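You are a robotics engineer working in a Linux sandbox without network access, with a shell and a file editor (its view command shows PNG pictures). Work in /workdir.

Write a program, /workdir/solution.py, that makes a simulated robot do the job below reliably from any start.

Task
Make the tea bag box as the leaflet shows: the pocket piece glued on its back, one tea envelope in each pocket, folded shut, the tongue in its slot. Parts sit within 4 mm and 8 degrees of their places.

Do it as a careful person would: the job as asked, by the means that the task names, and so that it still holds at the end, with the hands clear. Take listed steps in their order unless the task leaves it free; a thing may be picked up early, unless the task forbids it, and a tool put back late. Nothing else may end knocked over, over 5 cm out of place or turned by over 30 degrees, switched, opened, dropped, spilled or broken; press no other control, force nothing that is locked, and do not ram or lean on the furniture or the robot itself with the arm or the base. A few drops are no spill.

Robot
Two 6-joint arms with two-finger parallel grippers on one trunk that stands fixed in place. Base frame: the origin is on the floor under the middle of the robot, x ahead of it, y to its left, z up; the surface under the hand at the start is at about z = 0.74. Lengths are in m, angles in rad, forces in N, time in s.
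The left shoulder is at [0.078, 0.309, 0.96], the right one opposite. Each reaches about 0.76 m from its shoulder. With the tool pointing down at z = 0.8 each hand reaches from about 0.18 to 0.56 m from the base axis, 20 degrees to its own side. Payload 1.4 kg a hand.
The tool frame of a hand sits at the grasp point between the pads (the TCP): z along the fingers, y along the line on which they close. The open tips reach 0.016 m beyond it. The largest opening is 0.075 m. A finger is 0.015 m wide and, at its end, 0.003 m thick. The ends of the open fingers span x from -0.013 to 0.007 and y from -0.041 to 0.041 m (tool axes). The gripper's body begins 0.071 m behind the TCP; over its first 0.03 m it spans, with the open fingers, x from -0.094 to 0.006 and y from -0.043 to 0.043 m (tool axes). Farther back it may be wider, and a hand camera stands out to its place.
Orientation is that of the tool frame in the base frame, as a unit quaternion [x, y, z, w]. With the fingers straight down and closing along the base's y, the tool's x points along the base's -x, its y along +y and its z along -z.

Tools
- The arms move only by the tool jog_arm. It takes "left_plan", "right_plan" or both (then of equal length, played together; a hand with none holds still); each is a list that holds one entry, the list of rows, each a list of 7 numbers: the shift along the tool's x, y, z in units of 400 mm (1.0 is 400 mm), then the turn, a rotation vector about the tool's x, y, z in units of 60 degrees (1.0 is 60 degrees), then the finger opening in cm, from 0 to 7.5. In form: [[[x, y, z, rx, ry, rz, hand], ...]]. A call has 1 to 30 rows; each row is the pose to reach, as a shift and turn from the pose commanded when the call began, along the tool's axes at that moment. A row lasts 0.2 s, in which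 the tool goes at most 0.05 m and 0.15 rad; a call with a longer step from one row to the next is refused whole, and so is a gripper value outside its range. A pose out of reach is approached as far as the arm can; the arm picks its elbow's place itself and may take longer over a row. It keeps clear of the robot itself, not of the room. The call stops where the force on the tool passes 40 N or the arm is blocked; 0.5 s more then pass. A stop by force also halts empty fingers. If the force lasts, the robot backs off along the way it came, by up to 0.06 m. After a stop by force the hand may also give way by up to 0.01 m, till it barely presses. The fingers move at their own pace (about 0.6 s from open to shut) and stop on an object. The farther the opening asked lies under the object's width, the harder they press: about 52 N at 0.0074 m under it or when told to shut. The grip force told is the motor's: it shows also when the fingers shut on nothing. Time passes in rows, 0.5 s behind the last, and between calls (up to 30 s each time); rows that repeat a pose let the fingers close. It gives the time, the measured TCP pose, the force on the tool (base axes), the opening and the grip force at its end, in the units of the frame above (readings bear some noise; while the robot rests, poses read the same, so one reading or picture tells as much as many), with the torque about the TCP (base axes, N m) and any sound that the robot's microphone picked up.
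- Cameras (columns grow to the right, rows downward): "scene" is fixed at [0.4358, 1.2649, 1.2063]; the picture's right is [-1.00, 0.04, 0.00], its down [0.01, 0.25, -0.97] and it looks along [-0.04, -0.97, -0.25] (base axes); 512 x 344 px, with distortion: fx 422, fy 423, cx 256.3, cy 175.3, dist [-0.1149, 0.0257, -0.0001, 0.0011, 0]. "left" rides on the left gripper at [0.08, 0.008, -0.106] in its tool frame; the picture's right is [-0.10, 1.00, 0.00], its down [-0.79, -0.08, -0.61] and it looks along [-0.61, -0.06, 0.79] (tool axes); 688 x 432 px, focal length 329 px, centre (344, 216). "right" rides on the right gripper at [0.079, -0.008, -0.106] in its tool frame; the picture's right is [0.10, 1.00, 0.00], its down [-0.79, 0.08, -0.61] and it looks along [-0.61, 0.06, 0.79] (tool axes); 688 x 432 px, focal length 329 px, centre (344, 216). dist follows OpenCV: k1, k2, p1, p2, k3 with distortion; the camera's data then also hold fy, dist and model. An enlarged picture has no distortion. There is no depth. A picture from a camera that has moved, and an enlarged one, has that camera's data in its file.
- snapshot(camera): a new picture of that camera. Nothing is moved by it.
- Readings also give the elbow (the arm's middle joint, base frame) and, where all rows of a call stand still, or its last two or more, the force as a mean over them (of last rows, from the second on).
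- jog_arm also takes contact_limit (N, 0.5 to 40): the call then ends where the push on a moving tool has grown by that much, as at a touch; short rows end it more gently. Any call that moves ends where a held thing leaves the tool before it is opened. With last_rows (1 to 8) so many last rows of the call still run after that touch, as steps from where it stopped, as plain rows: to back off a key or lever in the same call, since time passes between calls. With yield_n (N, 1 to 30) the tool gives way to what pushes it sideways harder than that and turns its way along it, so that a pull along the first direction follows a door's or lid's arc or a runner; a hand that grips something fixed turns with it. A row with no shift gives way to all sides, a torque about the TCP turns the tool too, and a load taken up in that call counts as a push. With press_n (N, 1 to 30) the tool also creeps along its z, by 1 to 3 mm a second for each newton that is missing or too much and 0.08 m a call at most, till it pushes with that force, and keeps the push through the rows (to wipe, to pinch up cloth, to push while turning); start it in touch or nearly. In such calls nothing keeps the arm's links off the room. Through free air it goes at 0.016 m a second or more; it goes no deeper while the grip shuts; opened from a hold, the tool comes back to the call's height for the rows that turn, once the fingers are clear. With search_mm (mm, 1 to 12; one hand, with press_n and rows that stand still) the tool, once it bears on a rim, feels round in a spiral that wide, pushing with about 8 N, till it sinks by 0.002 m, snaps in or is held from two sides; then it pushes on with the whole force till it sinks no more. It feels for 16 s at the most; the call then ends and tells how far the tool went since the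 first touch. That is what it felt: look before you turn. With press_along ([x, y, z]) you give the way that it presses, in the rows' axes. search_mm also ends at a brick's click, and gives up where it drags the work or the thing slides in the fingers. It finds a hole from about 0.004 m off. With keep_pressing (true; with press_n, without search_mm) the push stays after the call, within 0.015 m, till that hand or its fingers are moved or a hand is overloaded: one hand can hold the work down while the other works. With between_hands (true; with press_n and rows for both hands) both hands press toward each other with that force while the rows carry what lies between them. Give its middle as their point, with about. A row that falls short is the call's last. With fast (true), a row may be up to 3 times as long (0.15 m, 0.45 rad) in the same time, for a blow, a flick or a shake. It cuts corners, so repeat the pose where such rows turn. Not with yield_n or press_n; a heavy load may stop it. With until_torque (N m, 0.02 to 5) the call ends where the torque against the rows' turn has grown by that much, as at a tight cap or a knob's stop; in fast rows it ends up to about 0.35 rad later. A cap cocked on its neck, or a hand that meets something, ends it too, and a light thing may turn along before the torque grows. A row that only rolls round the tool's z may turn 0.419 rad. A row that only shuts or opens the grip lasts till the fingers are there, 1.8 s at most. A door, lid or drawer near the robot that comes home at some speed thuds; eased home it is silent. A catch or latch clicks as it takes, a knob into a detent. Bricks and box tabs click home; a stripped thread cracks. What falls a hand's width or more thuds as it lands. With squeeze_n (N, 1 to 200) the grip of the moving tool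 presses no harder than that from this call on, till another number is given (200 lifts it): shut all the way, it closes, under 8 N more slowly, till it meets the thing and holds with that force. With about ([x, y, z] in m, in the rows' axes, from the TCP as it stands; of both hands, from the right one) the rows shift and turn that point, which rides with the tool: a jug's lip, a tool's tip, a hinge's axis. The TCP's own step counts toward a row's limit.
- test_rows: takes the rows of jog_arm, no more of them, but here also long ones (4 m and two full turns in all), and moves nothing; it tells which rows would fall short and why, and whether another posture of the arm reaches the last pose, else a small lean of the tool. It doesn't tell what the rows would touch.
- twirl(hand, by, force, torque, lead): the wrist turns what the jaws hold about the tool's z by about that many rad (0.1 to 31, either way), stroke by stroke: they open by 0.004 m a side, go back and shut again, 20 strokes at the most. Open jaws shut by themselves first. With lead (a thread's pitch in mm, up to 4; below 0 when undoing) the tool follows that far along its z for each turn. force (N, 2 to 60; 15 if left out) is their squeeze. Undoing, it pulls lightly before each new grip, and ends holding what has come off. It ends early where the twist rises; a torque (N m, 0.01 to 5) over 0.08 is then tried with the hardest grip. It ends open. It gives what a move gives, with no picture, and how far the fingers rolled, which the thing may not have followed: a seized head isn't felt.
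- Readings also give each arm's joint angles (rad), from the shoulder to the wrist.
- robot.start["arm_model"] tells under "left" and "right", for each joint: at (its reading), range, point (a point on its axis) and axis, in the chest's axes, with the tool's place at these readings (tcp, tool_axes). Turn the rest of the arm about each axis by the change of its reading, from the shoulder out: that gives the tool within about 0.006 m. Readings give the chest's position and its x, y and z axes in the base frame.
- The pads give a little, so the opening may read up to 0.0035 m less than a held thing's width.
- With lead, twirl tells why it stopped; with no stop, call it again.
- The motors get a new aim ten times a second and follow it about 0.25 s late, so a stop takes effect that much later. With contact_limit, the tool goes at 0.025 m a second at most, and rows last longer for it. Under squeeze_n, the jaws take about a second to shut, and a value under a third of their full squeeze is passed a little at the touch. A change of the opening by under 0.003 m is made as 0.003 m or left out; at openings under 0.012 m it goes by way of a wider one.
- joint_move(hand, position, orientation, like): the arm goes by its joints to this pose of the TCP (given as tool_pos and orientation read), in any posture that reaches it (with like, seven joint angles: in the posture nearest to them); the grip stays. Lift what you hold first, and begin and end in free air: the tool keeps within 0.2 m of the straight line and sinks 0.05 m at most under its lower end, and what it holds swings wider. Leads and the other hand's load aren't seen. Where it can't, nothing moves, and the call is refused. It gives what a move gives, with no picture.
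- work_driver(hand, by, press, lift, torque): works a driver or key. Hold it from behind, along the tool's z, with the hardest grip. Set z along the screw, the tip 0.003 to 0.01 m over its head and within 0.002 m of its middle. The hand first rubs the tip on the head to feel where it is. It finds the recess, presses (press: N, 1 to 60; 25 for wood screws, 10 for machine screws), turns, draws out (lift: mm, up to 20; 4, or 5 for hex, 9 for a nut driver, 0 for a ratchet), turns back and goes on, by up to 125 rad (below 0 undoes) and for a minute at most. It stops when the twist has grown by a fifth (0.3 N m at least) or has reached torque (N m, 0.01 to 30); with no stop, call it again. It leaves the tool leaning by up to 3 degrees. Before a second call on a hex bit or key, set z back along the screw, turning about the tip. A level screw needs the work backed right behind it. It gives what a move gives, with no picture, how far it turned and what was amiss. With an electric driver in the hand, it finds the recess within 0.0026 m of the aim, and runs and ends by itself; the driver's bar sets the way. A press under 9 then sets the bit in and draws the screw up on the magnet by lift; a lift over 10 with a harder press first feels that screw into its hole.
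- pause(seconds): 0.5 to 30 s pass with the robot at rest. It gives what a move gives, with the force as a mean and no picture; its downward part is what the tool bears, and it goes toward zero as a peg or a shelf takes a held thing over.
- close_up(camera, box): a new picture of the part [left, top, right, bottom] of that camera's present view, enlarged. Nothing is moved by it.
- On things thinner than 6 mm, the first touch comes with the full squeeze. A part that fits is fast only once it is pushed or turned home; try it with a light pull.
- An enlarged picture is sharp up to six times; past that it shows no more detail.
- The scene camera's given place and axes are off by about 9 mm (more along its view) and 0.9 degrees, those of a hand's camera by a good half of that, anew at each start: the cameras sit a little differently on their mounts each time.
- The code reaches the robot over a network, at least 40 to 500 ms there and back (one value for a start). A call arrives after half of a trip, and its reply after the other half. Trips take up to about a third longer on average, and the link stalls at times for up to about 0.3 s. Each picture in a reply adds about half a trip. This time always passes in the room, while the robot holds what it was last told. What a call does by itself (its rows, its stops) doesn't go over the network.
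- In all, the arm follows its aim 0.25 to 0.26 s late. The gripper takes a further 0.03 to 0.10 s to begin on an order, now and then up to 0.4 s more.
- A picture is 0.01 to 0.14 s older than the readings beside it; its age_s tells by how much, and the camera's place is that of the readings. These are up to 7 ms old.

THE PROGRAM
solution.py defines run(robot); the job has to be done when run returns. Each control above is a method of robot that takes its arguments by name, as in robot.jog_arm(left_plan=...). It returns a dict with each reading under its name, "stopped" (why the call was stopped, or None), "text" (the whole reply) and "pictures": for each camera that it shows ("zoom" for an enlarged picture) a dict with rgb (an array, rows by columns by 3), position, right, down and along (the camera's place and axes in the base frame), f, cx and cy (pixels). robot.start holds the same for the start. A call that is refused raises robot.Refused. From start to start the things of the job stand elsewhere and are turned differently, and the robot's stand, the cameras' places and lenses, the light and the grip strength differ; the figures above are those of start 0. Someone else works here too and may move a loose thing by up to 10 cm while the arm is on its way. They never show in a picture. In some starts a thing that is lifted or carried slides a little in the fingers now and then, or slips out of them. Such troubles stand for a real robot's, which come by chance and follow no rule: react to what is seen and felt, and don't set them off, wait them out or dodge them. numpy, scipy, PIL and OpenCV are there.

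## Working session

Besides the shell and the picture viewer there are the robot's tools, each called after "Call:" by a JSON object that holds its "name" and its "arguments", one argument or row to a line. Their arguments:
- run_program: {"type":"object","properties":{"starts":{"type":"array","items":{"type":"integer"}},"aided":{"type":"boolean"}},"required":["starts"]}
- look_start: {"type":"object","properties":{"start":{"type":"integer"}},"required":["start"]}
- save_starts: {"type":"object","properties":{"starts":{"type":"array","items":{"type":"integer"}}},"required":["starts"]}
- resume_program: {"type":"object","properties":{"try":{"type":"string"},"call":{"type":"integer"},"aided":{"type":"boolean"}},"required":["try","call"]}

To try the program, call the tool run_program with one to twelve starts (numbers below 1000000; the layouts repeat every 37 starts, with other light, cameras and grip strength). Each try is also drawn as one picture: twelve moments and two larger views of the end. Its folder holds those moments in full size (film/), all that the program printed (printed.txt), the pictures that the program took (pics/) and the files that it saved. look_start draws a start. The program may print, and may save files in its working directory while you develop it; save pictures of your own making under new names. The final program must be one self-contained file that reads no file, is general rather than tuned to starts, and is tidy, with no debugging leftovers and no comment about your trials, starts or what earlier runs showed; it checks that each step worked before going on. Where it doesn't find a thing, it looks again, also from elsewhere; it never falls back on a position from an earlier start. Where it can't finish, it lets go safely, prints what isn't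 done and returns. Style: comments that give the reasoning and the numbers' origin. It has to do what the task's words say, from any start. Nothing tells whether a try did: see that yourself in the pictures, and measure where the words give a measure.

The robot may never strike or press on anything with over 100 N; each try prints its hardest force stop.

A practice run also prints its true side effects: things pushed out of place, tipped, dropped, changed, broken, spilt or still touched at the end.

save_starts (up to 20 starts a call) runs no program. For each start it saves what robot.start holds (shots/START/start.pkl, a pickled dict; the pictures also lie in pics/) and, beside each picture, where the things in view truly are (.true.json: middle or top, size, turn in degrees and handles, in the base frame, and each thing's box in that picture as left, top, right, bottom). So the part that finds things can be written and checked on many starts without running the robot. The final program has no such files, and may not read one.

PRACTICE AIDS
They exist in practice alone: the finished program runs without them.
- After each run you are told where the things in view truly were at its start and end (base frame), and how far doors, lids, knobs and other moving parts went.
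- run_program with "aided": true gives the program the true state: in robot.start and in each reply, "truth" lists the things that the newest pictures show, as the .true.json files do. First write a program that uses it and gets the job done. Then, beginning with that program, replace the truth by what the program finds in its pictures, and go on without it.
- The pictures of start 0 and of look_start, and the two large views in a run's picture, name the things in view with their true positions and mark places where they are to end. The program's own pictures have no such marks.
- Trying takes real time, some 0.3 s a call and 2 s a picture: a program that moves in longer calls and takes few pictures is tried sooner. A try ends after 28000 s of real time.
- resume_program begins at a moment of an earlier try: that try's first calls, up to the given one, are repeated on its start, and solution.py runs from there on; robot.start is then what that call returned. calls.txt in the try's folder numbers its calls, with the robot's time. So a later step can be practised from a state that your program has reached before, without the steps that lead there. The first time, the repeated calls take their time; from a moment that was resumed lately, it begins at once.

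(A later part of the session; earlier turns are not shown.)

```bash
cd /workdir && ls && cat m2.py && cat src/k_fold.py
```

```text
across.pkl
build.py
dev0.py
devkit.py
dry.py
e1.py
e10.py
e11.py
e12.py
e13.py
e14.py
e15.py
e16.py
e17.py
e18.py
e19.py
e2.py
e20.py
e21.py
e22.py
e23.py
e24.py
e3.py
e4.py
e5.py
e6.py
e7.py
e8.py
e9.py
ed.py
exp
exp_grip.py
f
kin.py
m1.py
m1b.py
m2.py
m3.py
m30.py
m31.py
m32.py
m33.py
m34.py
m35.py
m36.py
m37.py
m38.py
m39.py
m4.py
m40.py
m41.py
m42.py
m43.py
m44.py
m45.py
m46.py
m47.py
m48.py
m5.py
mont.py
o
pics
runs
s
sharp.py
shots
solution.py
src
src_ctx10_a
src_ctx11_a
src_ctx12_a
src_ctx13_a
src_ctx15_a
src_ctx16_a
src_ctx17_a
src_ctx18_a
src_ctx19_a
src_ctx20_a
src_ctx9_a
start0
t1.py
t10.py
t100.py
t101.py
t102.py
t103.py
t104.py
t105.py
t106.py
t107.py
t108.py
t109.py
t11.py
t110.py
t111.py
t112.py
t113.py
t114.py
t115.py
t12.py
t120.py
t121.py
t122.py
t123.py
t124.py
t125.py
t126.py
t127.py
t128.py
t129.py
t13.py
t130.py
t131.py
t132.py
t14.py
t15.py
t16.py
t17.py
t2.py
t20.py
t21.py
t22.py
t23.py
t24.py
t25.py
t26.py
t27.py
t28.py
t29.py
t3.py
t30.py
t31.py
t32.py
t33.py
t34.py
t35.py
t36.py
t4.py
t40.py
t41.py
t42.py
t43.py
t44.py
t45.py
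t46.py
t47.py
t48.py
t49.py
t5.py
t50.py
t51.py
t52.py
t53.py
t54.py
t55.py
t56.py
t57.py
t58.py
t59.py
t6.py
t60.py
t61.py
t62.py
t63.py
t64.py
t65.py
t66.py
t67.py
t7.py
t70.py
t71.py
t72.py
t73.py
t74.py
t75.py
t76.py
t77.py
t8.py
t80.py
t81.py
t82.py
t83.py
t84.py
t85.py
t86.py
t87.py
t88.py
t89.py
t9.py
t90.py
t91.py
t92.py
t93.py
t94.py
t95.py
t96.py
t97.py
t98.py
t99.py
tk
true_off.pkl
vis0.py
def main(job):
    job.first=7; job.work()


# ------------------------------------------------------------------------------------------------
# Steps 6 to 9: folding. The box lies across the robot, and each hand works on the wing on its own
# side with the tips of its shut fingers, leaning outward so that the two hands keep apart.
# ------------------------------------------------------------------------------------------------
ASIDE = Pose(vec(-11, 0, 0))        # the fingers keep to the far half of the tongue, so that the near half is seen
SPRUNG = 54         # degrees; where a crease comes to rest after it has been folded square
STRIP = -38         # u of the bare strip of the piece's plate, where a fingertip holds the box down


def leaning(box, point, lean):
    """The tool's pose with TIP at a point of the box's frame, the fingers' ends along the creases,
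    the camera toward the robot and the hand leaning toward +u."""
    R = about(Y, lean) @ pointing(-90 * np.sign(box.R[1, 0]))
    return box @ Pose(point - R @ TIP, R)


def resting(box, u, w, lean):
    """The same with the lower edge of the fingers' ends at u and w."""
    return leaning(box, vec(u, 0, w) - about(Y, lean) @ vec(3 * np.sign(lean), 0, 0), lean)


def pushing(box, angles, crease, distance, lean, gap=0.0):
    """The same with the fingers' ends (6 mm thick together) on the outside of the front or the flap,
    at a distance from its crease. While the panel is less steep than the fingers' flank (which
    tapers by 14 degrees), its far edge lies on the flank instead."""
    (u, way), end = CREASES[crease], FRONT_END if crease == FRONT else CREASES[TONGUE][0]
    R = about(Y, -way * max(angles[crease - 1] + angles[crease], 104 - abs(lean)))
    offset = vec(u + way * distance - end, 0, -gap - 3 * abs(R[:, 2] @ about(Y, lean)[:, 0]))
    return leaning(box, panel_frames(angles)[crease + 1] @ vec(end, 0, -CARD) + R @ offset, lean)


def between(*stations, step=10):
    """Angles on the way through these, at most step degrees apart."""
    way = [np.array(stations[0], float)]
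    for station in stations[1:]:
        way += list(np.linspace(way[-1], station, int(np.abs(way[-1] - station).max() / step) + 2)[1:])
    return way


class Folder(Filler):
    def folding_hands(self, box):
        """The hand on the front's side and the one on the top's."""
        return (self.left, self.right) if box.R[1, 0] > 0 else (self.right, self.left)

    def fold_ease(self, box):
        front, top = self.folding_hands(box)
        poses = {front: ((202, 25, 45), (160, 15, 45), (100, 95, 45), (75, 60, 45), (28, 38, 48)),
                 top: ((-160, 55, -50), (-116, 10, -50), (-116, 10, 25), (-104, 2, 22), (-100, 45, 22), (STRIP, 0, -35),
                       (-50, 70, -45), (-25, 50, -26), (-20, 38, 3), (-60, 75, 0))}
        # The more the elbow is stretched, the more the joints' friction makes the hand jerk up and down.
        elbow = top.chain.inverse(leaning(box, vec(-20, 0, 38), 3))[0][2]
        return min(1.5 * elbow - 0.15, *(self.room.ease(
            arm, [leaning(box, vec(u, 0, w), lean) for u, w, lean in poses[arm]], ("box", "table"), 0.0) for arm in poses))

    def seat_envelopes(self):
        """Tipped steeply over its bottom crease, the box lets the envelopes slide home. Their tails are then at u = -24.5, so
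        none of their colours may show on the bare strip behind that. One whose tail has dropped wedges itself
        between ledge and roof, so a second time the box is stood nearly on end."""
        places = self.places(self.fold_ease, [(55, 125), (-125, -55)]) + self.places()
        pose, _, steepest = self.take_box_to([[p, tipped(p, BOTTOM, 30), tipped(p, BOTTOM, degrees)]
                                              for degrees in ((57,) if self.angles[BOTTOM] < 15 else (82, 75, 68)) for p in places])
        self.tip_box(pose, BOTTOM, np.degrees(np.arccos(steepest.R[2, 2])))
        self.set_down(pose)
        view = self.place_for_folding()
        for name, (_, floor) in zip(ORDER, LEDGES):
            shares = [sample(view.mask(name), view.pixels(self.where["box"] @ np.array([vec(u, v, floor + 2.5) for v in range(-20, 21, 2)])), 0).mean() for u in range(-22, -36, -2)]; note("  tail", name, np.array(shares), tr("box", "envelope"))  # DEV
            behind = self.where["box"] @ np.array([vec(-31, v, floor + 2.5) for v in range(-20, 21, 2)])
            if sample(view.mask(name), view.pixels(behind), 0).mean() > 0.4:
                raise Trouble(f"the {name} envelope has not slid home")

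    def place_for_folding(self):
        """See to it that the box lies well for both hands, and take a picture of it from over the strip. Once the
        front has been folded it stands over the piece, by which the box would be carried."""
        if self.angles[FRONT] < 25 and self.fold_ease(self.where["box"]) < 0.7:
            folding = self.places(self.fold_ease, [(55, 125), (-125, -55)])
            if not folding or self.fold_ease(self.where["box"]) < 0.5 * self.fold_ease(folding[0]):
                self.set_down(self.take_box_to([[p] for p in folding])[0])
        arm, holder = self.folding_hands(self.where["box"])
        holder.opening = arm.opening = 0
        self.park(arm)
        self.room.travel(holder, leaning(self.where["box"], vec(STRIP - 10, 0, 75), -35))
        view = self.look(holder)
        self.sight(view, "box")
        self.measure_creases(view, (5, 5, 1, 1, 1))     # little of the top wing shows from here
        return view

    def find_folded(self, arm):
        """After trouble in folding, each wing may be anywhere between raised and folded, so the fit is begun from
        several states of either. False if the box is not where it was."""
        view = self.close_look(arm, "box")
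        for wing in (BOTTOM, TOP, BOTTOM):
            guesses = [np.r_[self.angles[:wing], pair, self.angles[wing + 2:]] for pair in ((20, 2), (50, 8), (50, 50), (90, 90))]
            pose, angles, share = max((locate_box([view], self.where["box"], guess, (0.01, 0.01, 0.001, 0.005, 0.005, 0.1), (10, 10, 10, 10, 2))
                                       for guess in guesses), key=lambda entry: entry[2])
            note("  folded", share, pose, angles, tr(*HING))  # DEV
            if share > 0.6:
                self.angles = angles
                self.put("box", pose)
        return share > 0.7

    def hold_down(self, arm, u, w, lean, force):
        """Set the shut fingertips on a level part of the box and press."""
        pose = resting(self.where["box"], u, w, lean)
        arm.creep(pose.shifted(Z * 0.004), step=0.012)
        arm.settle()
        if not arm.press(force, 0.012):
            raise Trouble("the fingertips have not met the box")
        note("  holding", arm.hand, (arm.pose.p - pose.p) @ self.where["box"].R / MM, arm.force)  # DEV

    def sweep(self, arm, crease, *stations):
        """Push a wing through these stations: the angles of its two creases, the fingertips' distance
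        from the outer one, and the hand's lean. A wing that has been folded before starts further on."""
        least = (*stations[0][:2], -np.inf, -np.inf)
        for *pair, distance, lean in between(*np.maximum(stations, least)):
            angles = self.angles.copy()
            angles[crease - 1:crease + 1] = pair
            arm.creep(pushing(self.where["box"], angles, crease, distance, lean), step=0.012)
            if DEBUG: self.robot.snapshot(camera=arm.hand); note(np.array(pair), distance, tr(*HING), arm.force)  # DEV

    def fold_front(self):
        """One hand holds the box down. The other comes under the front and pushes the bottom up until
        it meets the piece; it slides down the upright front, folds that over and stays on it. The fingers' edge would
        catch in the slot, 60 mm from the crease, so they are below that by the time their tips touch."""
        arm, holder = self.folding_hands(self.where["box"])
        if self.angles[TOP] > 25:       # the wing stands over the strip: it is pushed aside from within
            holder.creep(*(leaning(self.where["box"], vec(u, 0, w), lean) for u, w, lean in ((-25, 80, -30), (-25, 42, -30), (STRIP, 38, -35))), step=0.012)
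            self.angles[TOP] = min(self.angles[TOP], 36)
        self.hold_down(holder, STRIP, 0.8, -35, 3)
        self.measure_creases(self.look(holder), 1)
        box, (bottom, front) = self.where["box"], self.angles[:2]
        distance = 52 if front < 25 else 20
        # A low wing rides up the fingers' flank; their tips are well under it, and 8 mm over the table at 12 degrees.
        first, early = (70, min(5, bottom - 12)) if bottom + front < 45 else (distance, 12)
        start = pushing(box, self.angles - early * np.eye(5)[BOTTOM], FRONT, first, 45)
        self.room.travel(arm, start.shifted(box.R @ vec(42, 0, 10)))
        arm.creep(start, step=0.02)
        self.sweep(arm, FRONT, (bottom - early, front, first, 45), (max(bottom, 48), 5, distance, 45), (90, 8, distance, 45),
                   (90, 12, 20, 45), (90, 58, 20, 45), (90, 78, 20, 48))
        self.hold_down(arm, 28, 38, 48, 4)
        self.angles[:2] = 90, 90
        holder.go(holder.goal @ back(0.07), step=0.01)
        self.measure_creases(self.look(holder), (6, 6, 2, 2, 1))
        if self.angles[BOTTOM] < 83:
            raise Trouble("the bottom has not come up square")

    def fork(self, lean, gap, top=None):
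        """The fingers on either side of the tongue, their ends short of its crease by gap; with top, the
        wing is taken to have that angle."""
        angles = self.angles if top is None else (0, 0, top, 0, 0)
        crease = panel_frames(angles)[FLAP + 1] @ vec(CREASES[TONGUE][0], 0, -CARD / 2)
        return leaning(self.where["box"], crease, lean) @ back(gap * MM)

    def measure_wing(self, arm):
        """From the inner side the tongue stands out against the table. It is small, so it is measured
        in a close-up, starting from several angles."""
        arm.opening = 2
        arm.go(self.fork(15, 45), step=0.015)
        view, box = self.look(arm), self.where["box"]
        zoom = self.enlarge(view, box @ panel_frames(self.angles)[FLAP + 1] @ np.array([vec(-118, v, 0) for v in (-19, 19)]))
        fits = [locate_box([view, zoom], box, np.r_[self.angles[:TONGUE], guess], UNMOVED, (1, 1, 4, 2, 15)) for guess in (5, 50, 90)]
        box, angles, share = max(fits, key=lambda entry: entry[2])
        note("  wing", *[x for f in fits for x in (np.round(f[1][2:]), f[2])], tr(*HING))  # DEV
        if share < 0.5:
            raise Trouble("the tongue is not to be made out")
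        self.angles = np.minimum(angles, 100)       # beyond that the tongue is lost against the flap
        self.put("box", box)

    def crease_tongue(self, arm):
        """It is taken between the fingertips and turned up; then the outer finger wipes it over and presses
        it down to about 160 degrees, from where it springs back to a right angle."""
        def wipe(u, w, lean):
            """The outer finger's inner edge at w, and at u from the crease of the flat flap."""
            return leaning(self.where["box"], vec(CREASES[TONGUE][0] + u, 0, w) + about(Y, lean) @ vec(6, 0, 0), lean)

        def st(tag): note(tag, tr(*HING), arm.force, ((self.where["box"].inv() @ arm.pose @ TIP) / MM + (116, 0, 0)))  # DEV
        lean = max(-50, self.angles[TOP:].sum() - 90)
        arm.opening = 1.6
        arm.go(self.fork(lean, 40), step=0.015)
        arm.creep(self.fork(lean, 14), step=0.015)
        arm.settle()
        self.measure_creases(self.look(arm), 2)
        arm.creep(self.fork(lean, 1.5), step=0.005)
        arm.fingers(0.3, squeeze_n=200)
        arm.creep(self.fork(22, 1.5), step=0.02)
        # The inner finger feels for the flap on the table, and then keeps just clear of it.
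        arm.fingers(1.2)
        arm.creep(wipe(-3.5, 8, 15))
        arm.settle()
        if not arm.press(2, 0.012):
            raise Trouble("the fingertips have not met the flap")
        w = 2 + (self.where["box"].inv() @ arm.pose @ TIP - about(Y, 15) @ vec(6, 0, 0))[2] / MM
        if DEBUG: self.robot.snapshot(camera=arm.hand); st(w)  # DEV
        arm.trim = np.zeros(6)
        arm.creep(wipe(-2, w, 15), wipe(5.5, w, 15), step=0.003)
        arm.settle()
        if DEBUG: self.robot.snapshot(camera=arm.hand); st("over")  # DEV
        arm.creep(wipe(5.5, w, 6), step=0.006)
        arm.settle()
        arm.press(4, 0.008)
        if DEBUG: self.robot.snapshot(camera=arm.hand); st("pressed")  # DEV
        arm.trim = np.zeros(6)
        arm.go(wipe(-4, w + 4, 10), wipe(-6, 25, 12), step=0.005)
        self.angles[TOP:] = 5, 0, 90

    def raise_wing(self, arm):
        """By the tongue, so far that it stays at about 13 degrees. The crease's friction keeps the tongue on
        the side it came from, so it is turned to a right angle again as the wing goes back."""
        arm.creep(self.fork(8, 16), step=0.015)
        arm.settle()
        arm.creep(self.fork(8, 2.5))
        arm.fingers(0, squeeze_n=8)
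        arm.creep(self.fork(13, 2.5, 15), self.fork(22, 2.5, 38), self.fork(18, 2.5, 15), step=0.01)
        arm.fingers(1.6)
        arm.go(self.fork(18, 15, 15), step=0.008)
        self.angles[TOP:TONGUE] = 13, 1

    def bend_tongue(self):
        """The tongue goes into its slot only if it stays at about a right angle, and the wing has to
        stand so high that a finger gets under it."""
        arm = self.folding_hands(self.where["box"])[1]
        for k in range(9):
            self.measure_wing(arm)
            bent = self.angles[TONGUE] > (85 if k < 6 else 78)
            if bent and self.angles[TOP] > 9:
                return
            with contextlib.suppress(Trouble):      # the tongue may slip out of the fingers
                (self.raise_wing if bent else self.crease_tongue)(arm)
        raise Trouble("the tongue does not stay bent")

    def sight_slot(self, view, spread):
        slot = self.slot
        sights = [(view, shape, colour, lambda x, shape=shape, camera=view.camera: (slot.nudged(x) @ shape.points, camera))
                  for shape, colour in ((SLIT, "dark"), (OVAL, "white"))]
        x, shares = fit(sights, spread, ROUGH)
        note("  slot", shares, x[:3] @ slot.R / MM, np.degrees(x[5]))  # DEV
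        if shares.max() < 0.5:
            raise Trouble("the slot is not to be made out")
        self.slot = slot.nudged(x)

    def feel_front(self):
        box = self.where["box"]
        arm = self.folding_hands(box)[1]
        self.slot = Pose(box @ vec(-15.5, 0, 37.5), about(Z, box.yaw))
        arm.opening = 0
        arm.go(leaning(box, vec(-60, 0, 75), 0), step=0.015)
        arm.creep(resting(self.slot, -12, 12, 0), step=0.03)
        self.sight_slot(self.look(arm), (0.01, 0.01, 0.002, 1e-4, 1e-4, 0.03))
        arm.creep(resting(self.slot, -12, 3, 0))
        arm.settle()
        if not arm.press(2, 0.012):
            raise Trouble("the fingertips have not met the box")
        note("  front at", self.slot.inv() @ arm.pose @ TIP / MM, arm.force)  # DEV
        self.slot = self.slot.shifted(Z * (arm.pose @ TIP - self.slot.p)[2])
        arm.go(resting(self.slot, -12, 15, 0))

    def fold_top(self):
        box = self.where["box"]
        holder, arm = self.folding_hands(box)
        arm.opening = 0
        arm.go(leaning(box, vec(-50, 0, 85), -10), leaning(box, vec(-140, 0, 50), -45), step=0.015)
        self.measure_creases(self.look(arm), (1, 1, 5, 5, 2))
        box, (top, flap) = self.where["box"], self.angles[TOP:TONGUE]
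        start = pushing(box, self.angles, FLAP, 21.5, -45)
        start = start.shifted(Z * max(0, TABLE + 0.003 - (start @ TIP)[2]))
        arm.creep(start.shifted(box.R @ vec(-15, 0, 0)), step=0.012)
        arm.settle()
        arm.creep(start)
        self.sweep(arm, FLAP, (top + 5, flap + 1, 21.5, -45), (30, 5, 21.5, -45), (90, 6, 21.5, -45), (93, 15, 21.5, -45), (92, 60, 21.5, -26))

    def slot_gap(self, view):
        """How much of the slot's width (mm) shows black ahead of the tongue."""
        bare = copy.copy(view)
        bare.hidden = view.hidden.copy()
        bare.hide(self.slot @ (np.array([(u, v, w) for u in (-9, 7) for v in (-14, 14) for w in (1, 4)]) * MM))
        self.sight_slot(bare, (0.003, 0.003, 0.0002, 1e-4, 1e-4, 0.01))
        side, across = np.sign((self.slot.inv() @ view.camera.p)[1]), np.arange(-3, 5, 0.1)
        grid = self.slot @ (np.array([[(u, side * v, 0) for u in across] for v in np.arange(2, 16, 0.5)]) * MM)
        zoom = self.enlarge(view, grid.reshape(-1, 3))
        red = sample(cv2.GaussianBlur(zoom.rgb[..., 0].astype(np.float32), (0, 0), 1.5), zoom.pixels(grid), 255)
        black, profile = np.percentile(red, 1), red[:10].mean(0)
        note("   profile", black, np.round(profile[::4]))  # DEV
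        return 0.1 * np.sum(profile < black + 0.3 * (np.median(profile[across > 3]) - black))

    def flap_edge(self, view, w):
        """The u (mm) of the tongue's root, by the flap's print. The fingers press at w, 19 mm from the flap's crease."""
        guess = Pose(vec(-3, 0, 1.5 * w - 1.2), turn(Y * (2.5 - w) / 19))
        pose, share = locate([view], PRINT, "white", self.slot @ guess, (0.004, 0.001, 0.002, 0.01, 0.1, 0.02))
        return (self.slot.inv() @ pose.p)[0] / MM if share > 0.5 else 0.0

    def tuck(self):
        """With the fingers 14 mm apart, the rear one presses the flap down and carries it along by friction, and
        the front one is hooked over the tongue. The tongue leaves 2.5 mm of the slot's width free: what shows
        of that tells where its tip is. False if it does not find the slot."""
        arm = self.folding_hands(self.slot)[1]

        def hook(u, w, lean=3):
            """The rear finger's inner edge at u and w."""
            return leaning(self.slot, vec(u, 0, w) + about(Y, lean) @ vec(7, 0, 0), lean) @ ASIDE

        def step(u, w):
            """Returns the u and w that the finger has got to, the gap and the u of the tongue's root."""
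            arm.creep(hook(u, w), step=0.004)
            arm.settle(0.001, 2)
            view = self.look(arm)
            gap, at = self.slot_gap(view), (self.slot.inv() @ arm.pose @ TIP - about(Y, 3) @ vec(7, 0, 0)) / MM
            note("  tuck", u, w, at, "gap", gap, "root", self.flap_edge(view, at[2]), tr(*HING), arm.force)  # DEV
            return at[0], at[2], gap, self.flap_edge(view, at[2])

        def set_upright(at, root):
            """With its root so far back, the tongue has been opened by the near rim. The far rim shuts it again if the
            flap is carried on before it is down. Too much does no harm, since the tongue springs back to square."""
            farthest = at - root + 4
            for _ in range(5):
                if root > 0.4 or at > farthest or arm.clicks > clicks:
                    break
                at, _, _, root = step(at + np.clip(1.4 - root, 1.5, 3.5), 5.3)
            return at

        def find_slot():
            """The tip is lined up at w = 9, just above the front. At 5.4 it is 2 mm deep in the slot, or it bears on
            the near rim and drops in as it is moved on. From the far rim it is lifted, since dragging it back would
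            open the tongue. Returns the finger's u at which the tongue's root is over the slot."""
            u = -12.0
            for _ in range(12):
                at, w, gap, root = step(u, 9)
                if 0.25 < gap < 2.5:
                    u = at + gap - (0.3 if root > -3 else 1)        # a tongue that slants forward needs more room
                    for widest in (2.3, 2.3, 3, 3, 3):
                        at, w, gap, root = step(u, 5.4)
                        if arm.clicks > clicks or w < 6.1 and 0.25 < gap < widest:
                            return at + np.clip(-1 - root, 0, 3) if root > -2.2 else set_upright(at, root)
                        if gap < 0.25:
                            break
                        u = at + gap - 1
                    arm.trim = np.zeros(6)
                    arm.creep(hook(at, 10))
                u = at + (gap - 1.2 if gap > 0.25 else -1.8)
                if u > 2:       # the finger would run off the flap
                    break

        # The flap is pushed as far as it goes at first, so it is kept high: the tip would drag on the far rim.
        arm.opening, clicks = 1.4, arm.clicks
        arm.creep(hook(-11, 11.5, -26), hook(-10, 11, -12), hook(-10.5, 11, 0), hook(-12, 10.5), step=0.004)
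        u = find_slot()
        # The flap is taken down, and forward until the tongue stands upright, but no farther than to the click.
        for du, w in () if u is None else ((0, 5.2), (0.5, 4.4), (1, 3.4), (2.5, 3.4), (4, 3.2), (5.5, 3), (7, 3)):
            if arm.clicks > clicks:
                break
            arm.creep(hook(u + du, w))
            if 1: self.robot.snapshot(camera=arm.hand); note("  home", du, w, self.slot.inv() @ arm.pose @ TIP / MM, tr(*HING))  # DEV
        if u is not None:
            arm.press(4 if arm.clicks > clicks else 10, 0.006)
        arm.go(arm.goal.shifted(Z * 0.04), step=0.005)
        return u is not None

    def is_shut(self, arm):
        """Whether the flap stays down over the slot's edge, by its white print."""
        view = self.look(arm)
        share = max(locate([view], PRINT, "white", self.slot @ Pose(vec(u, 0, 1.5)), (0.004, 0.004, 0.001, 0.01, 0.01, 0.04))[1]
                    for u in (-12, -6, 0, 6, 12))       # the light box follows the fingers a little as they let go
        note("  shut", 0.0, share, arm.clicks, tr(*HING))  # DEV
        return share > 0.5

    def shut(self):
        if min(self.angles[:TONGUE]) > 80:      # the creases spring back unless the tongue holds them
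            return
        self.place_for_folding()
        holder, arm = self.folding_hands(self.where["box"])
        self.fold_front()
        ck(self, "front")  # DEV
        self.bend_tongue()
        ck(self, "bent")  # DEV
        self.feel_front()
        for _ in range(3):
            self.fold_top()
            ck(self, "over")  # DEV
            if self.tuck() and self.is_shut(arm):
                self.angles = SHUT.copy()
                self.put("box", self.where["box"])
                holder.go(holder.goal.shifted(Z * 0.012), holder.goal.shifted(Z * 0.012) @ back(0.06), step=0.006)
                if self.is_shut(arm):
                    return
                break
            self.angles[TOP:TONGUE] = SPRUNG
        raise Trouble("the tongue has not caught in its slot")
```

```bash
cd /workdir && cat src/i_box.py src/l_job.py && cat build.py
```

```text
# ------------------------------------------------------------------------------------------------
# Carrying the box by its pocket piece. No finger gets under a wing that lies flat, so each wing is
# first raised a little by tipping the box over that wing's crease. A crease keeps about 0.55 of
# what it is bent beyond 10 degrees.
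# ------------------------------------------------------------------------------------------------
def tipped(pose, crease, degrees):
    """The box tipped over one of the back panel's two creases, which stays 1 mm over the table."""
    u, way = CREASES[crease]
    return pose.shifted(Z * 0.001) @ hinged(vec(u, 0, -CARD), way * degrees)


class Carrier(Gluer):
    @property
    def middle(self):
        """The y halfway between the two boards."""
        return (self.room.blocks["glue board"][0].p[1] + self.room.blocks["rack"][0].p[1]) / 2

    def places(self, ease=lambda pose: 1.0, yaws=((-180, 180),)):
        """Poses in which the box lies clear of everything else and that have about the greatest ease, for
        some ranges of its heading. Each round of the search draws new poses round the best ones so far; where
        the boards leave little room, it goes on for twice as long."""
        rng, footprint, everything = np.random.default_rng(1), dotted(BOX.folded(self.angles)), []

        def rated(draw):
            pose = Pose((*draw[:2], TABLE + CARD * MM), about(Z, draw[2]))
            clear = self.clear_of(pose @ footprint, ("box",)) / 0.012
            return min(clear, ease(pose), 1.5) if clear > 0 else clear - 10, draw, pose

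        for low, high in yaws:
            low, high = (0.24, self.middle - 0.14, low), (0.5, self.middle + 0.14, high)
            found = [rated(draw) for draw in rng.uniform(low, high, (400, 3))]
            for spread in (1, 0.6, 0.35, 0.2, 0.8, 0.4, 0.2, 0.1):
                if spread == 0.8 and max(value for value, _, _ in found) > 0.7:
                    break
                best = [draw for _, draw, _ in sorted(found, key=lambda entry: -entry[0])[:8]]
                found += [rated(draw) for draw in np.clip(rng.normal(best * 8, np.array((0.03, 0.03, 15)) * spread), low, high)]
            everything += found
        everything.sort(key=lambda entry: -entry[0])
        note("  places", everything[0][0])  # DEV
        return [pose for value, _, pose in everything if value > max(0.03, 0.75 * min(everything[0][0], 1.3))]

    def holds(self, poses, among=None, least=0.7):
        """The pairs (hand, number of the grip) with which the box can be held in all of these poses."""
        def ease(arm, grip):
            return min(self.room.ease(arm, [p @ grip for p in poses[1:]], ("box", "table"), 0.075), self.grip_ease(arm, "box", poses[0], grip))

        among = among or [(hand, k) for hand in self.arms for k in range(len(TOP_GRIPS))]
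        return [(hand, k) for hand, k in among if ease(self.arms[hand], TOP_GRIPS[k]) > least]

    def take_box_to(self, ways, regrip=True):
        """Take the box and stand it at the first pose of the first of these ways (lists of poses)
        that a hand can follow; if need be, it is put down and taken anew. Returns that way."""
        now = self.holds([self.where["box"]], least=0.8) or self.holds([self.where["box"]], least=0.2)
        if not now:
            raise Trouble("the box is out of reach")
        way, holds = next(((w, h) for w in ways for h in [self.holds(w, now)] if h), (None, None))
        if way is None:
            later = list({hold for w in ways[:60] for hold in self.holds(w)})
            if not later or not regrip:
                raise Trouble("there is no place for the box")
            self.set_down(self.take_box_to([[p] for p in self.places() if self.holds([p], later, 1)], False)[0])
            return self.take_box_to(ways, False)
        arm, grip = self.arms[holds[0][0]], TOP_GRIPS[holds[0][1]]
        note("  box", holds, way[0])  # DEV
        self.park(self.room.other(arm))
        self.take(arm, "box", [grip])
        if self.angles[TOP] < 5:
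            self.check_bond(arm)
        self.carry_box(way[0])
        return way

    def check_bond(self, arm):
        """When the piece is first lifted, the blank has to come up with it."""
        held, lying = self.held["box"][1], self.taken_from
        view = self.look(arm).without(PIECE, held @ PIECE.points, arm.mount())
        stays, comes = (locate([view], BLANK, "card", pose, UNMOVED)[1] for pose in (lying, arm.pose @ held))
        note("  bond", stays, comes)  # DEV
        if stays > max(comes + 0.1, 0.7):
            self.glued, self.dabbed, self.held["piece"] = False, {}, self.held.pop("box")
            arm.load = held @ dotted(PIECE.points)
            self.put("box", lying)
            raise Trouble("the glue has not held")

    def carry_box(self, pose):
        arm = self.arms[self.held["box"][0]]
        self.room.travel(arm, self.tool_for("box", pose.shifted(Z * 0.02)), step=0.02)
        self.check_held("box")
        arm.creep(self.tool_for("box", pose.shifted(Z * 0.001)), step=0.01)

    def set_down(self, pose):
        arm = self.arms[self.held["box"][0]]
        self.let_go("box", pose)
        self.sight(self.look(arm), "box")

    def tip_box(self, pose, crease, degrees):
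        arm = self.arms[self.held["box"][0]]
        path = [self.tool_for("box", tipped(pose, crease, a)) for a in np.linspace(0, degrees, 9)]
        arm.go(*path, step=0.008)
        note("  tipped", tr(*HING, "envelope"), arm.force)  # DEV
        self.robot.pause(seconds=2)
        arm.go(*path[::-1], step=0.008)
        self.angles[crease] = max(self.angles[crease], 0.55 * (degrees - 10))
        self.pictured.pop("box", None)

    def measure_creases(self, view, slack=5):
        pose, angles, share = locate_box([view], self.where["box"], self.angles, UNMOVED, slack)
        note("  creases", share, pose, angles, tr(*HING))  # DEV
        if share < 0.5:
            raise Trouble("the box is not to be made out")
        self.angles = angles
        self.put("box", pose)


# ------------------------------------------------------------------------------------------------
# The job. Each step starts from what is known of the things, so after some trouble the hands back off,
# the things are looked for anew, and the step is simply taken again.
# ------------------------------------------------------------------------------------------------
class Job(Folder):
    def steps(self):
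        """What each step does, the things that it needs, and the step."""
        return [("find the things", [], self.survey),
                ("lay the pocket piece ready", ["box", "piece"], self.lay_piece),
                ("spread the glue", ["box"], self.glue),
                ("set the pocket piece on the back", ["box", "piece"], self.join),
                *((f"put the {name} envelope in", ["box", name], lambda name=name: self.fill(name)) for name in ORDER),
                ("slide the envelopes home", ["box"], self.seat_envelopes),
                ("fold the box shut", ["box"], self.shut)]

    def join(self):
        """The bond is tried by the first lift of the box, so that belongs to this step."""
        if not self.glued:
            self.place_piece()
        self.present_box()

    def back_off(self):
        """Forget what has slipped out, and take both hands up and away from what they were at."""
        for arm in self.arms.values():
            arm.rest()
            for name in [name for name, (hand, _) in self.held.items() if hand == arm.hand]:
                if not arm.gripping:
                    del self.held[name]
                    arm.load = np.zeros((0, 3))
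            if not len(arm.load) and arm.opening > 0:
                arm.fingers(7.5)
            arm.goal, arm.trim = arm.pose, np.zeros(6)
            ways = [arm.goal.shifted(Z * 0.04), arm.goal @ back(0.04)]
            for away in ways if len(arm.load) else ways[::-1]:
                if arm.goal.p[2] < 0.9 and arm.room(away) > 0:
                    arm.go(away, step=0.008)
                    break

    def recover(self, names):
        self.back_off()
        self.angles[:TONGUE] = np.minimum(self.angles[:TONGUE], SPRUNG)
        if self.where.get("box"):
            self.put("box", self.where["box"])
        if "box" in self.held:
            arm, pose = self.arms[self.held["box"][0]], self.arms[self.held["box"][0]].pose @ self.held["box"][1]
            places = sorted(self.places(), key=lambda p: np.linalg.norm(p.minus(pose) * (1, 1, 1, 0, 0, 0.1)))
            pose = first_good(places, lambda p: self.room.ease(arm, [self.tool_for("box", p)], ("table",)), "set the box down")
            self.carry_box(pose)
            self.set_down(pose)
        for arm in (self.left, self.right, self.left):      # either may be in the other's way
            with contextlib.suppress(Trouble):
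                self.park(arm)
        free = [arm for arm in self.arms.values() if not len(arm.load)]
        lost = [name for name in names if name not in self.held and not (name == "piece" and self.glued)]
        if self.angles[BOTTOM] < 15:
            self.find(lost, free)
        elif not self.find_folded(self.folding_hands(self.where["box"])[1]):
            self.find(lost, free)
            self.find_folded(self.folding_hands(self.where["box"])[1])
        for arm in free:
            self.park(arm)

    def finish(self):
        """Whatever is still held is lowered until it rests and let go, and both hands are taken clear."""
        def release(name):
            arm = self.arms[self.held[name][0]]
            height = (arm.pose @ arm.load)[:, 2].min() - TABLE
            arm.go(arm.goal.shifted(Z * -height), step=0.005, contact_limit=6)
            self.let_go(name, None)

        for action, *arguments in [(self.back_off,), *((release, name) for name in self.held), (self.park, self.left), (self.park, self.right)]:
                action(*arguments)

    def attempt(self, what, needs, step):
        """Whether a step has worked within five attempts. Besides the troubles that are looked out for, a call
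        may be refused or a fit may fail on an odd picture: the answer is the same for all."""
        for again in range(5):
            try:
                if again:
                    self.recover(needs)
                step()
                return True
            except Exception as trouble:
                note("TROUBLE" if isinstance(trouble, Trouble) else "CRASH", what, trouble, tr(*HING, "piece", "envelope", "glue"), traceback.format_exc().split("\n")[-6:-2])  # DEV
                print(f"Trying to {what}: {trouble}.")
        return False

    def work(self):
        steps = self.steps()
        del steps[:getattr(self, "first", 0)]  # DEV
        while steps and self.attempt(*steps[0]):
            note("DONE", steps[0][0], tr("box", "piece", "envelope", "glue")); ck(self, f"s{10 - len(steps)}")  # DEV
            del steps[0]
        self.finish()
        print("Not done: " + "; ".join(what for what, _, _ in steps) + "." if steps else "The box is made.")
# build.py main.py [run tag]: dev build -> solution.py ; build.py final -> the deliverable
import sys,glob,re,base64,zlib,pickle
src=''.join(open(f).read() for f in sorted(glob.glob('/workdir/src/[a-y]_*.py')))
if sys.argv[1]=='final':
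    out=''.join(l for l in (src+open('/workdir/src/z_run.py').read()).splitlines(True) if not l.rstrip().endswith('# DEV'))
else:
    c=''
    if len(sys.argv)>2:
        d=sorted(glob.glob(f'/workdir/runs/{sys.argv[2]}*'),key=len)[0]; raw=open(f'{d}/ck_{sys.argv[3]}.pkl','rb').read(); c=base64.b64encode(zlib.compress(raw)).decode(); print('resume',d.split('/')[-1],'call',pickle.loads(raw)['n'])
    out=src+open('/workdir/devkit.py').read()+f'CHECKPOINT={c!r}\n'+open(sys.argv[1]).read()
compile(out,'solution.py','exec'); open('/workdir/solution.py','w').write(out)
```

Call:
{"name": "resume_program", "arguments": {
  "try": "118_start87",
  "call": 737,
  "aided": true
}}

```text
start 87: the program ran to its end; ended at 1306 s after 414 calls; force stops 0; side effects: none; picture: runs/119_start87/film.png
truly, at the start (base frame, m): tea bag box middle [0.501, 0.066, 0.741], turned 134.0 degrees; pleated pocket piece middle [0.425, 0.306, 0.792], turned -74.0 degrees; tea envelope middle [0.582, -0.16, 0.782], turned -87.0 degrees; tea envelope middle [0.403, -0.171, 0.782], turned -87.0 degrees; tea envelope middle [0.492, -0.165, 0.782], turned -87.0 degrees; sachet board middle [0.492, -0.165, 0.753], turned -87.0 degrees; glue board middle [0.48, 0.322, 0.765], turned -74.0 degrees; tea bag box tongue middle [0.414, -0.017, 0.741], turned to 0.0 degrees (shut 90.0, open 0.0); tea bag box top middle [0.453, 0.02, 0.741], turned to 0.0 degrees (shut 90.0, open 0.0); craft glue middle [0.562, 0.344, 0.814], turned -74.0 degrees; tea bag box flap middle [0.428, -0.004, 0.741], turned to 0.0 degrees (shut 90.0, open 0.0); tea bag box bottom middle [0.548, 0.111, 0.741], turned to 0.0 degrees (shut 90.0, open 0.0); tea bag box front middle [0.594, 0.154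, 0.741], turned to 0.0 degrees (shut 90.0, open 0.0)
truly, at the end (base frame, m): tea bag box middle [0.412, 0.079, 0.741], turned 4.0 degrees; pleated pocket piece middle [0.412, 0.08, 0.759], turned 4.0 degrees; tea envelope middle [0.413, 0.07, 0.763], turned 4.0 degrees; glue board middle [0.48, 0.321, 0.765], turned -74.0 degrees; craft glue middle [0.561, 0.344, 0.814], turned -75.0 degrees; tea bag box top middle [0.409, 0.125, 0.761], turned to 91.3 degrees (shut 90.0, open 0.0); tea bag box flap middle [0.41, 0.11, 0.78], turned to 91.0 degrees (shut 90.0, open 0.0); tea bag box tongue middle [0.411, 0.095, 0.775], turned to 89.8 degrees (shut 90.0, open 0.0); tea bag box front middle [0.412, 0.078, 0.778], turned to 89.7 degrees (shut 90.0, open 0.0); sachet board middle [0.492, -0.165, 0.753], turned -87.0 degrees; tea bag box bottom middle [0.415, 0.034, 0.76], turned to 91.1 degrees (shut 90.0, open 0.0)
truly, parts that move: tea bag box tongue turns from 90 (shut) to 0 (open) degrees: 0 at the start, 0 to 171 on the way, 89.8 at the end; tea bag box top turns from 90 (shut) to 0 (open) degrees: 0 at the start, 0 to 91.8 on the way, 91.3 at the end; tea bag box flap turns from 90 (shut) to 0 (open) degrees: 0 at the start, -1.7 to 91 on the way, 91 at the end; tea bag box bottom turns from 90 (shut) to 0 (open) degrees: 0 at the start, 0 to 91.3 on the way, 91.1 at the end; tea bag box front turns from 90 (shut) to 0 (open) degrees: 0 at the start, 0 to 89.7 on the way, 89.7 at the end
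The box is made.
```

```bash
cd /workdir && ./o 119 260 | grep -E "tipped|tail|TROUBLE|DONE|box " | head -30
```

```text
#737 t869   box [('left', 2), ('left', 5)] ([439.9  94.1 741.5] mm, [  -0.    -0.  -126.3] deg)
#754 t901   shut on box 0 0.0677 9.4 [-1.1 0.8 -0.3]
#760 t913   held box 0.9058 ([17.  -0.1 16.5] mm, [  -0.1 -164.8   -0. ] deg) [-1. -0.1 -0.51] [-0.02 0.05 -0.07]
#763 t920   tipped box=[433.  68. 779.]/-37.0/57 envelope=[428.  61. 774.]/-37.0/57 envelope=[424.  55. 779.]/-37.0/57 envelope=[419.  49. 784.]/-37.0/55 bottom=56.8 top=13.8 front=1.0 flap=1.3 tongue=0.0 [-1.2 2.7 1. ]
#769 t931   box [('left', 0), ('left', 2), ('left', 4), ('left', 6), ('right', 3), ('right', 7)] ([409.   89.9 741.5] mm, [  0.    0.  -85.2] deg)
#792 t962   shut on box 0 0.0682 3.7 [-0.5 0.5 0. ]
#795 t966   shut on box 0 0.0677 9.9 [ 0.6 0.8 -0.5]
#800 t971   held box 0.9286 ([13.2 -0.2 24.9] mm, [   0.3 -177.4   -0. ] deg) [ 1.48 -0.15 2.71] [-0.03 2.56 -0.02]
#810 t989   tail green [0.76 0.9 0. 0. 0. 0. 0. ] box=[413.  80. 741.]/4.0/0 envelope=[414.  71. 745.]/4.0/0 envelope=[414.  71. 754.]/4.0/0 envelope=[414.  71. 763.]/4.0/0
#810 t989   tail yellow [1. 1. 1. 0. 0. 0. 0.] box=[413.  80. 741.]/4.0/0 envelope=[414.  71. 745.]/4.0/0 envelope=[414.  71. 754.]/4.0/0 envelope=[414.  71. 763.]/4.0/0
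#810 t989   tail purple [1. 1. 0.43 0. 0. 0. 0. ] box=[413.  80. 741.]/4.0/0 envelope=[414.  71. 745.]/4.0/0 envelope=[414.  71. 754.]/4.0/0 envelope=[414.  71. 763.]/4.0/0
#810 t989 DONE slide the envelopes home box=[413.  80. 741.]/4.0/0 piece=[413.  80. 759.]/4.0/0 envelope=[414.  71. 745.]/4.0/0 envelope=[414.  71. 754.]/4.0/0 envelope=[414.  71. 763.]/4.0/0 glue=[561. 344. 814.]/-75.0/0
#1143 t1291 DONE fold the box shut box=[412.  79. 741.]/4.0/0 piece=[412.  80. 759.]/4.0/0 envelope=[412.  71. 745.]/4.0/0 envelope=[413.  71. 754.]/4.0/0 envelope=[413.  70. 763.]/4.0/0 glue=[561. 344. 814.]/-75.0/0
```

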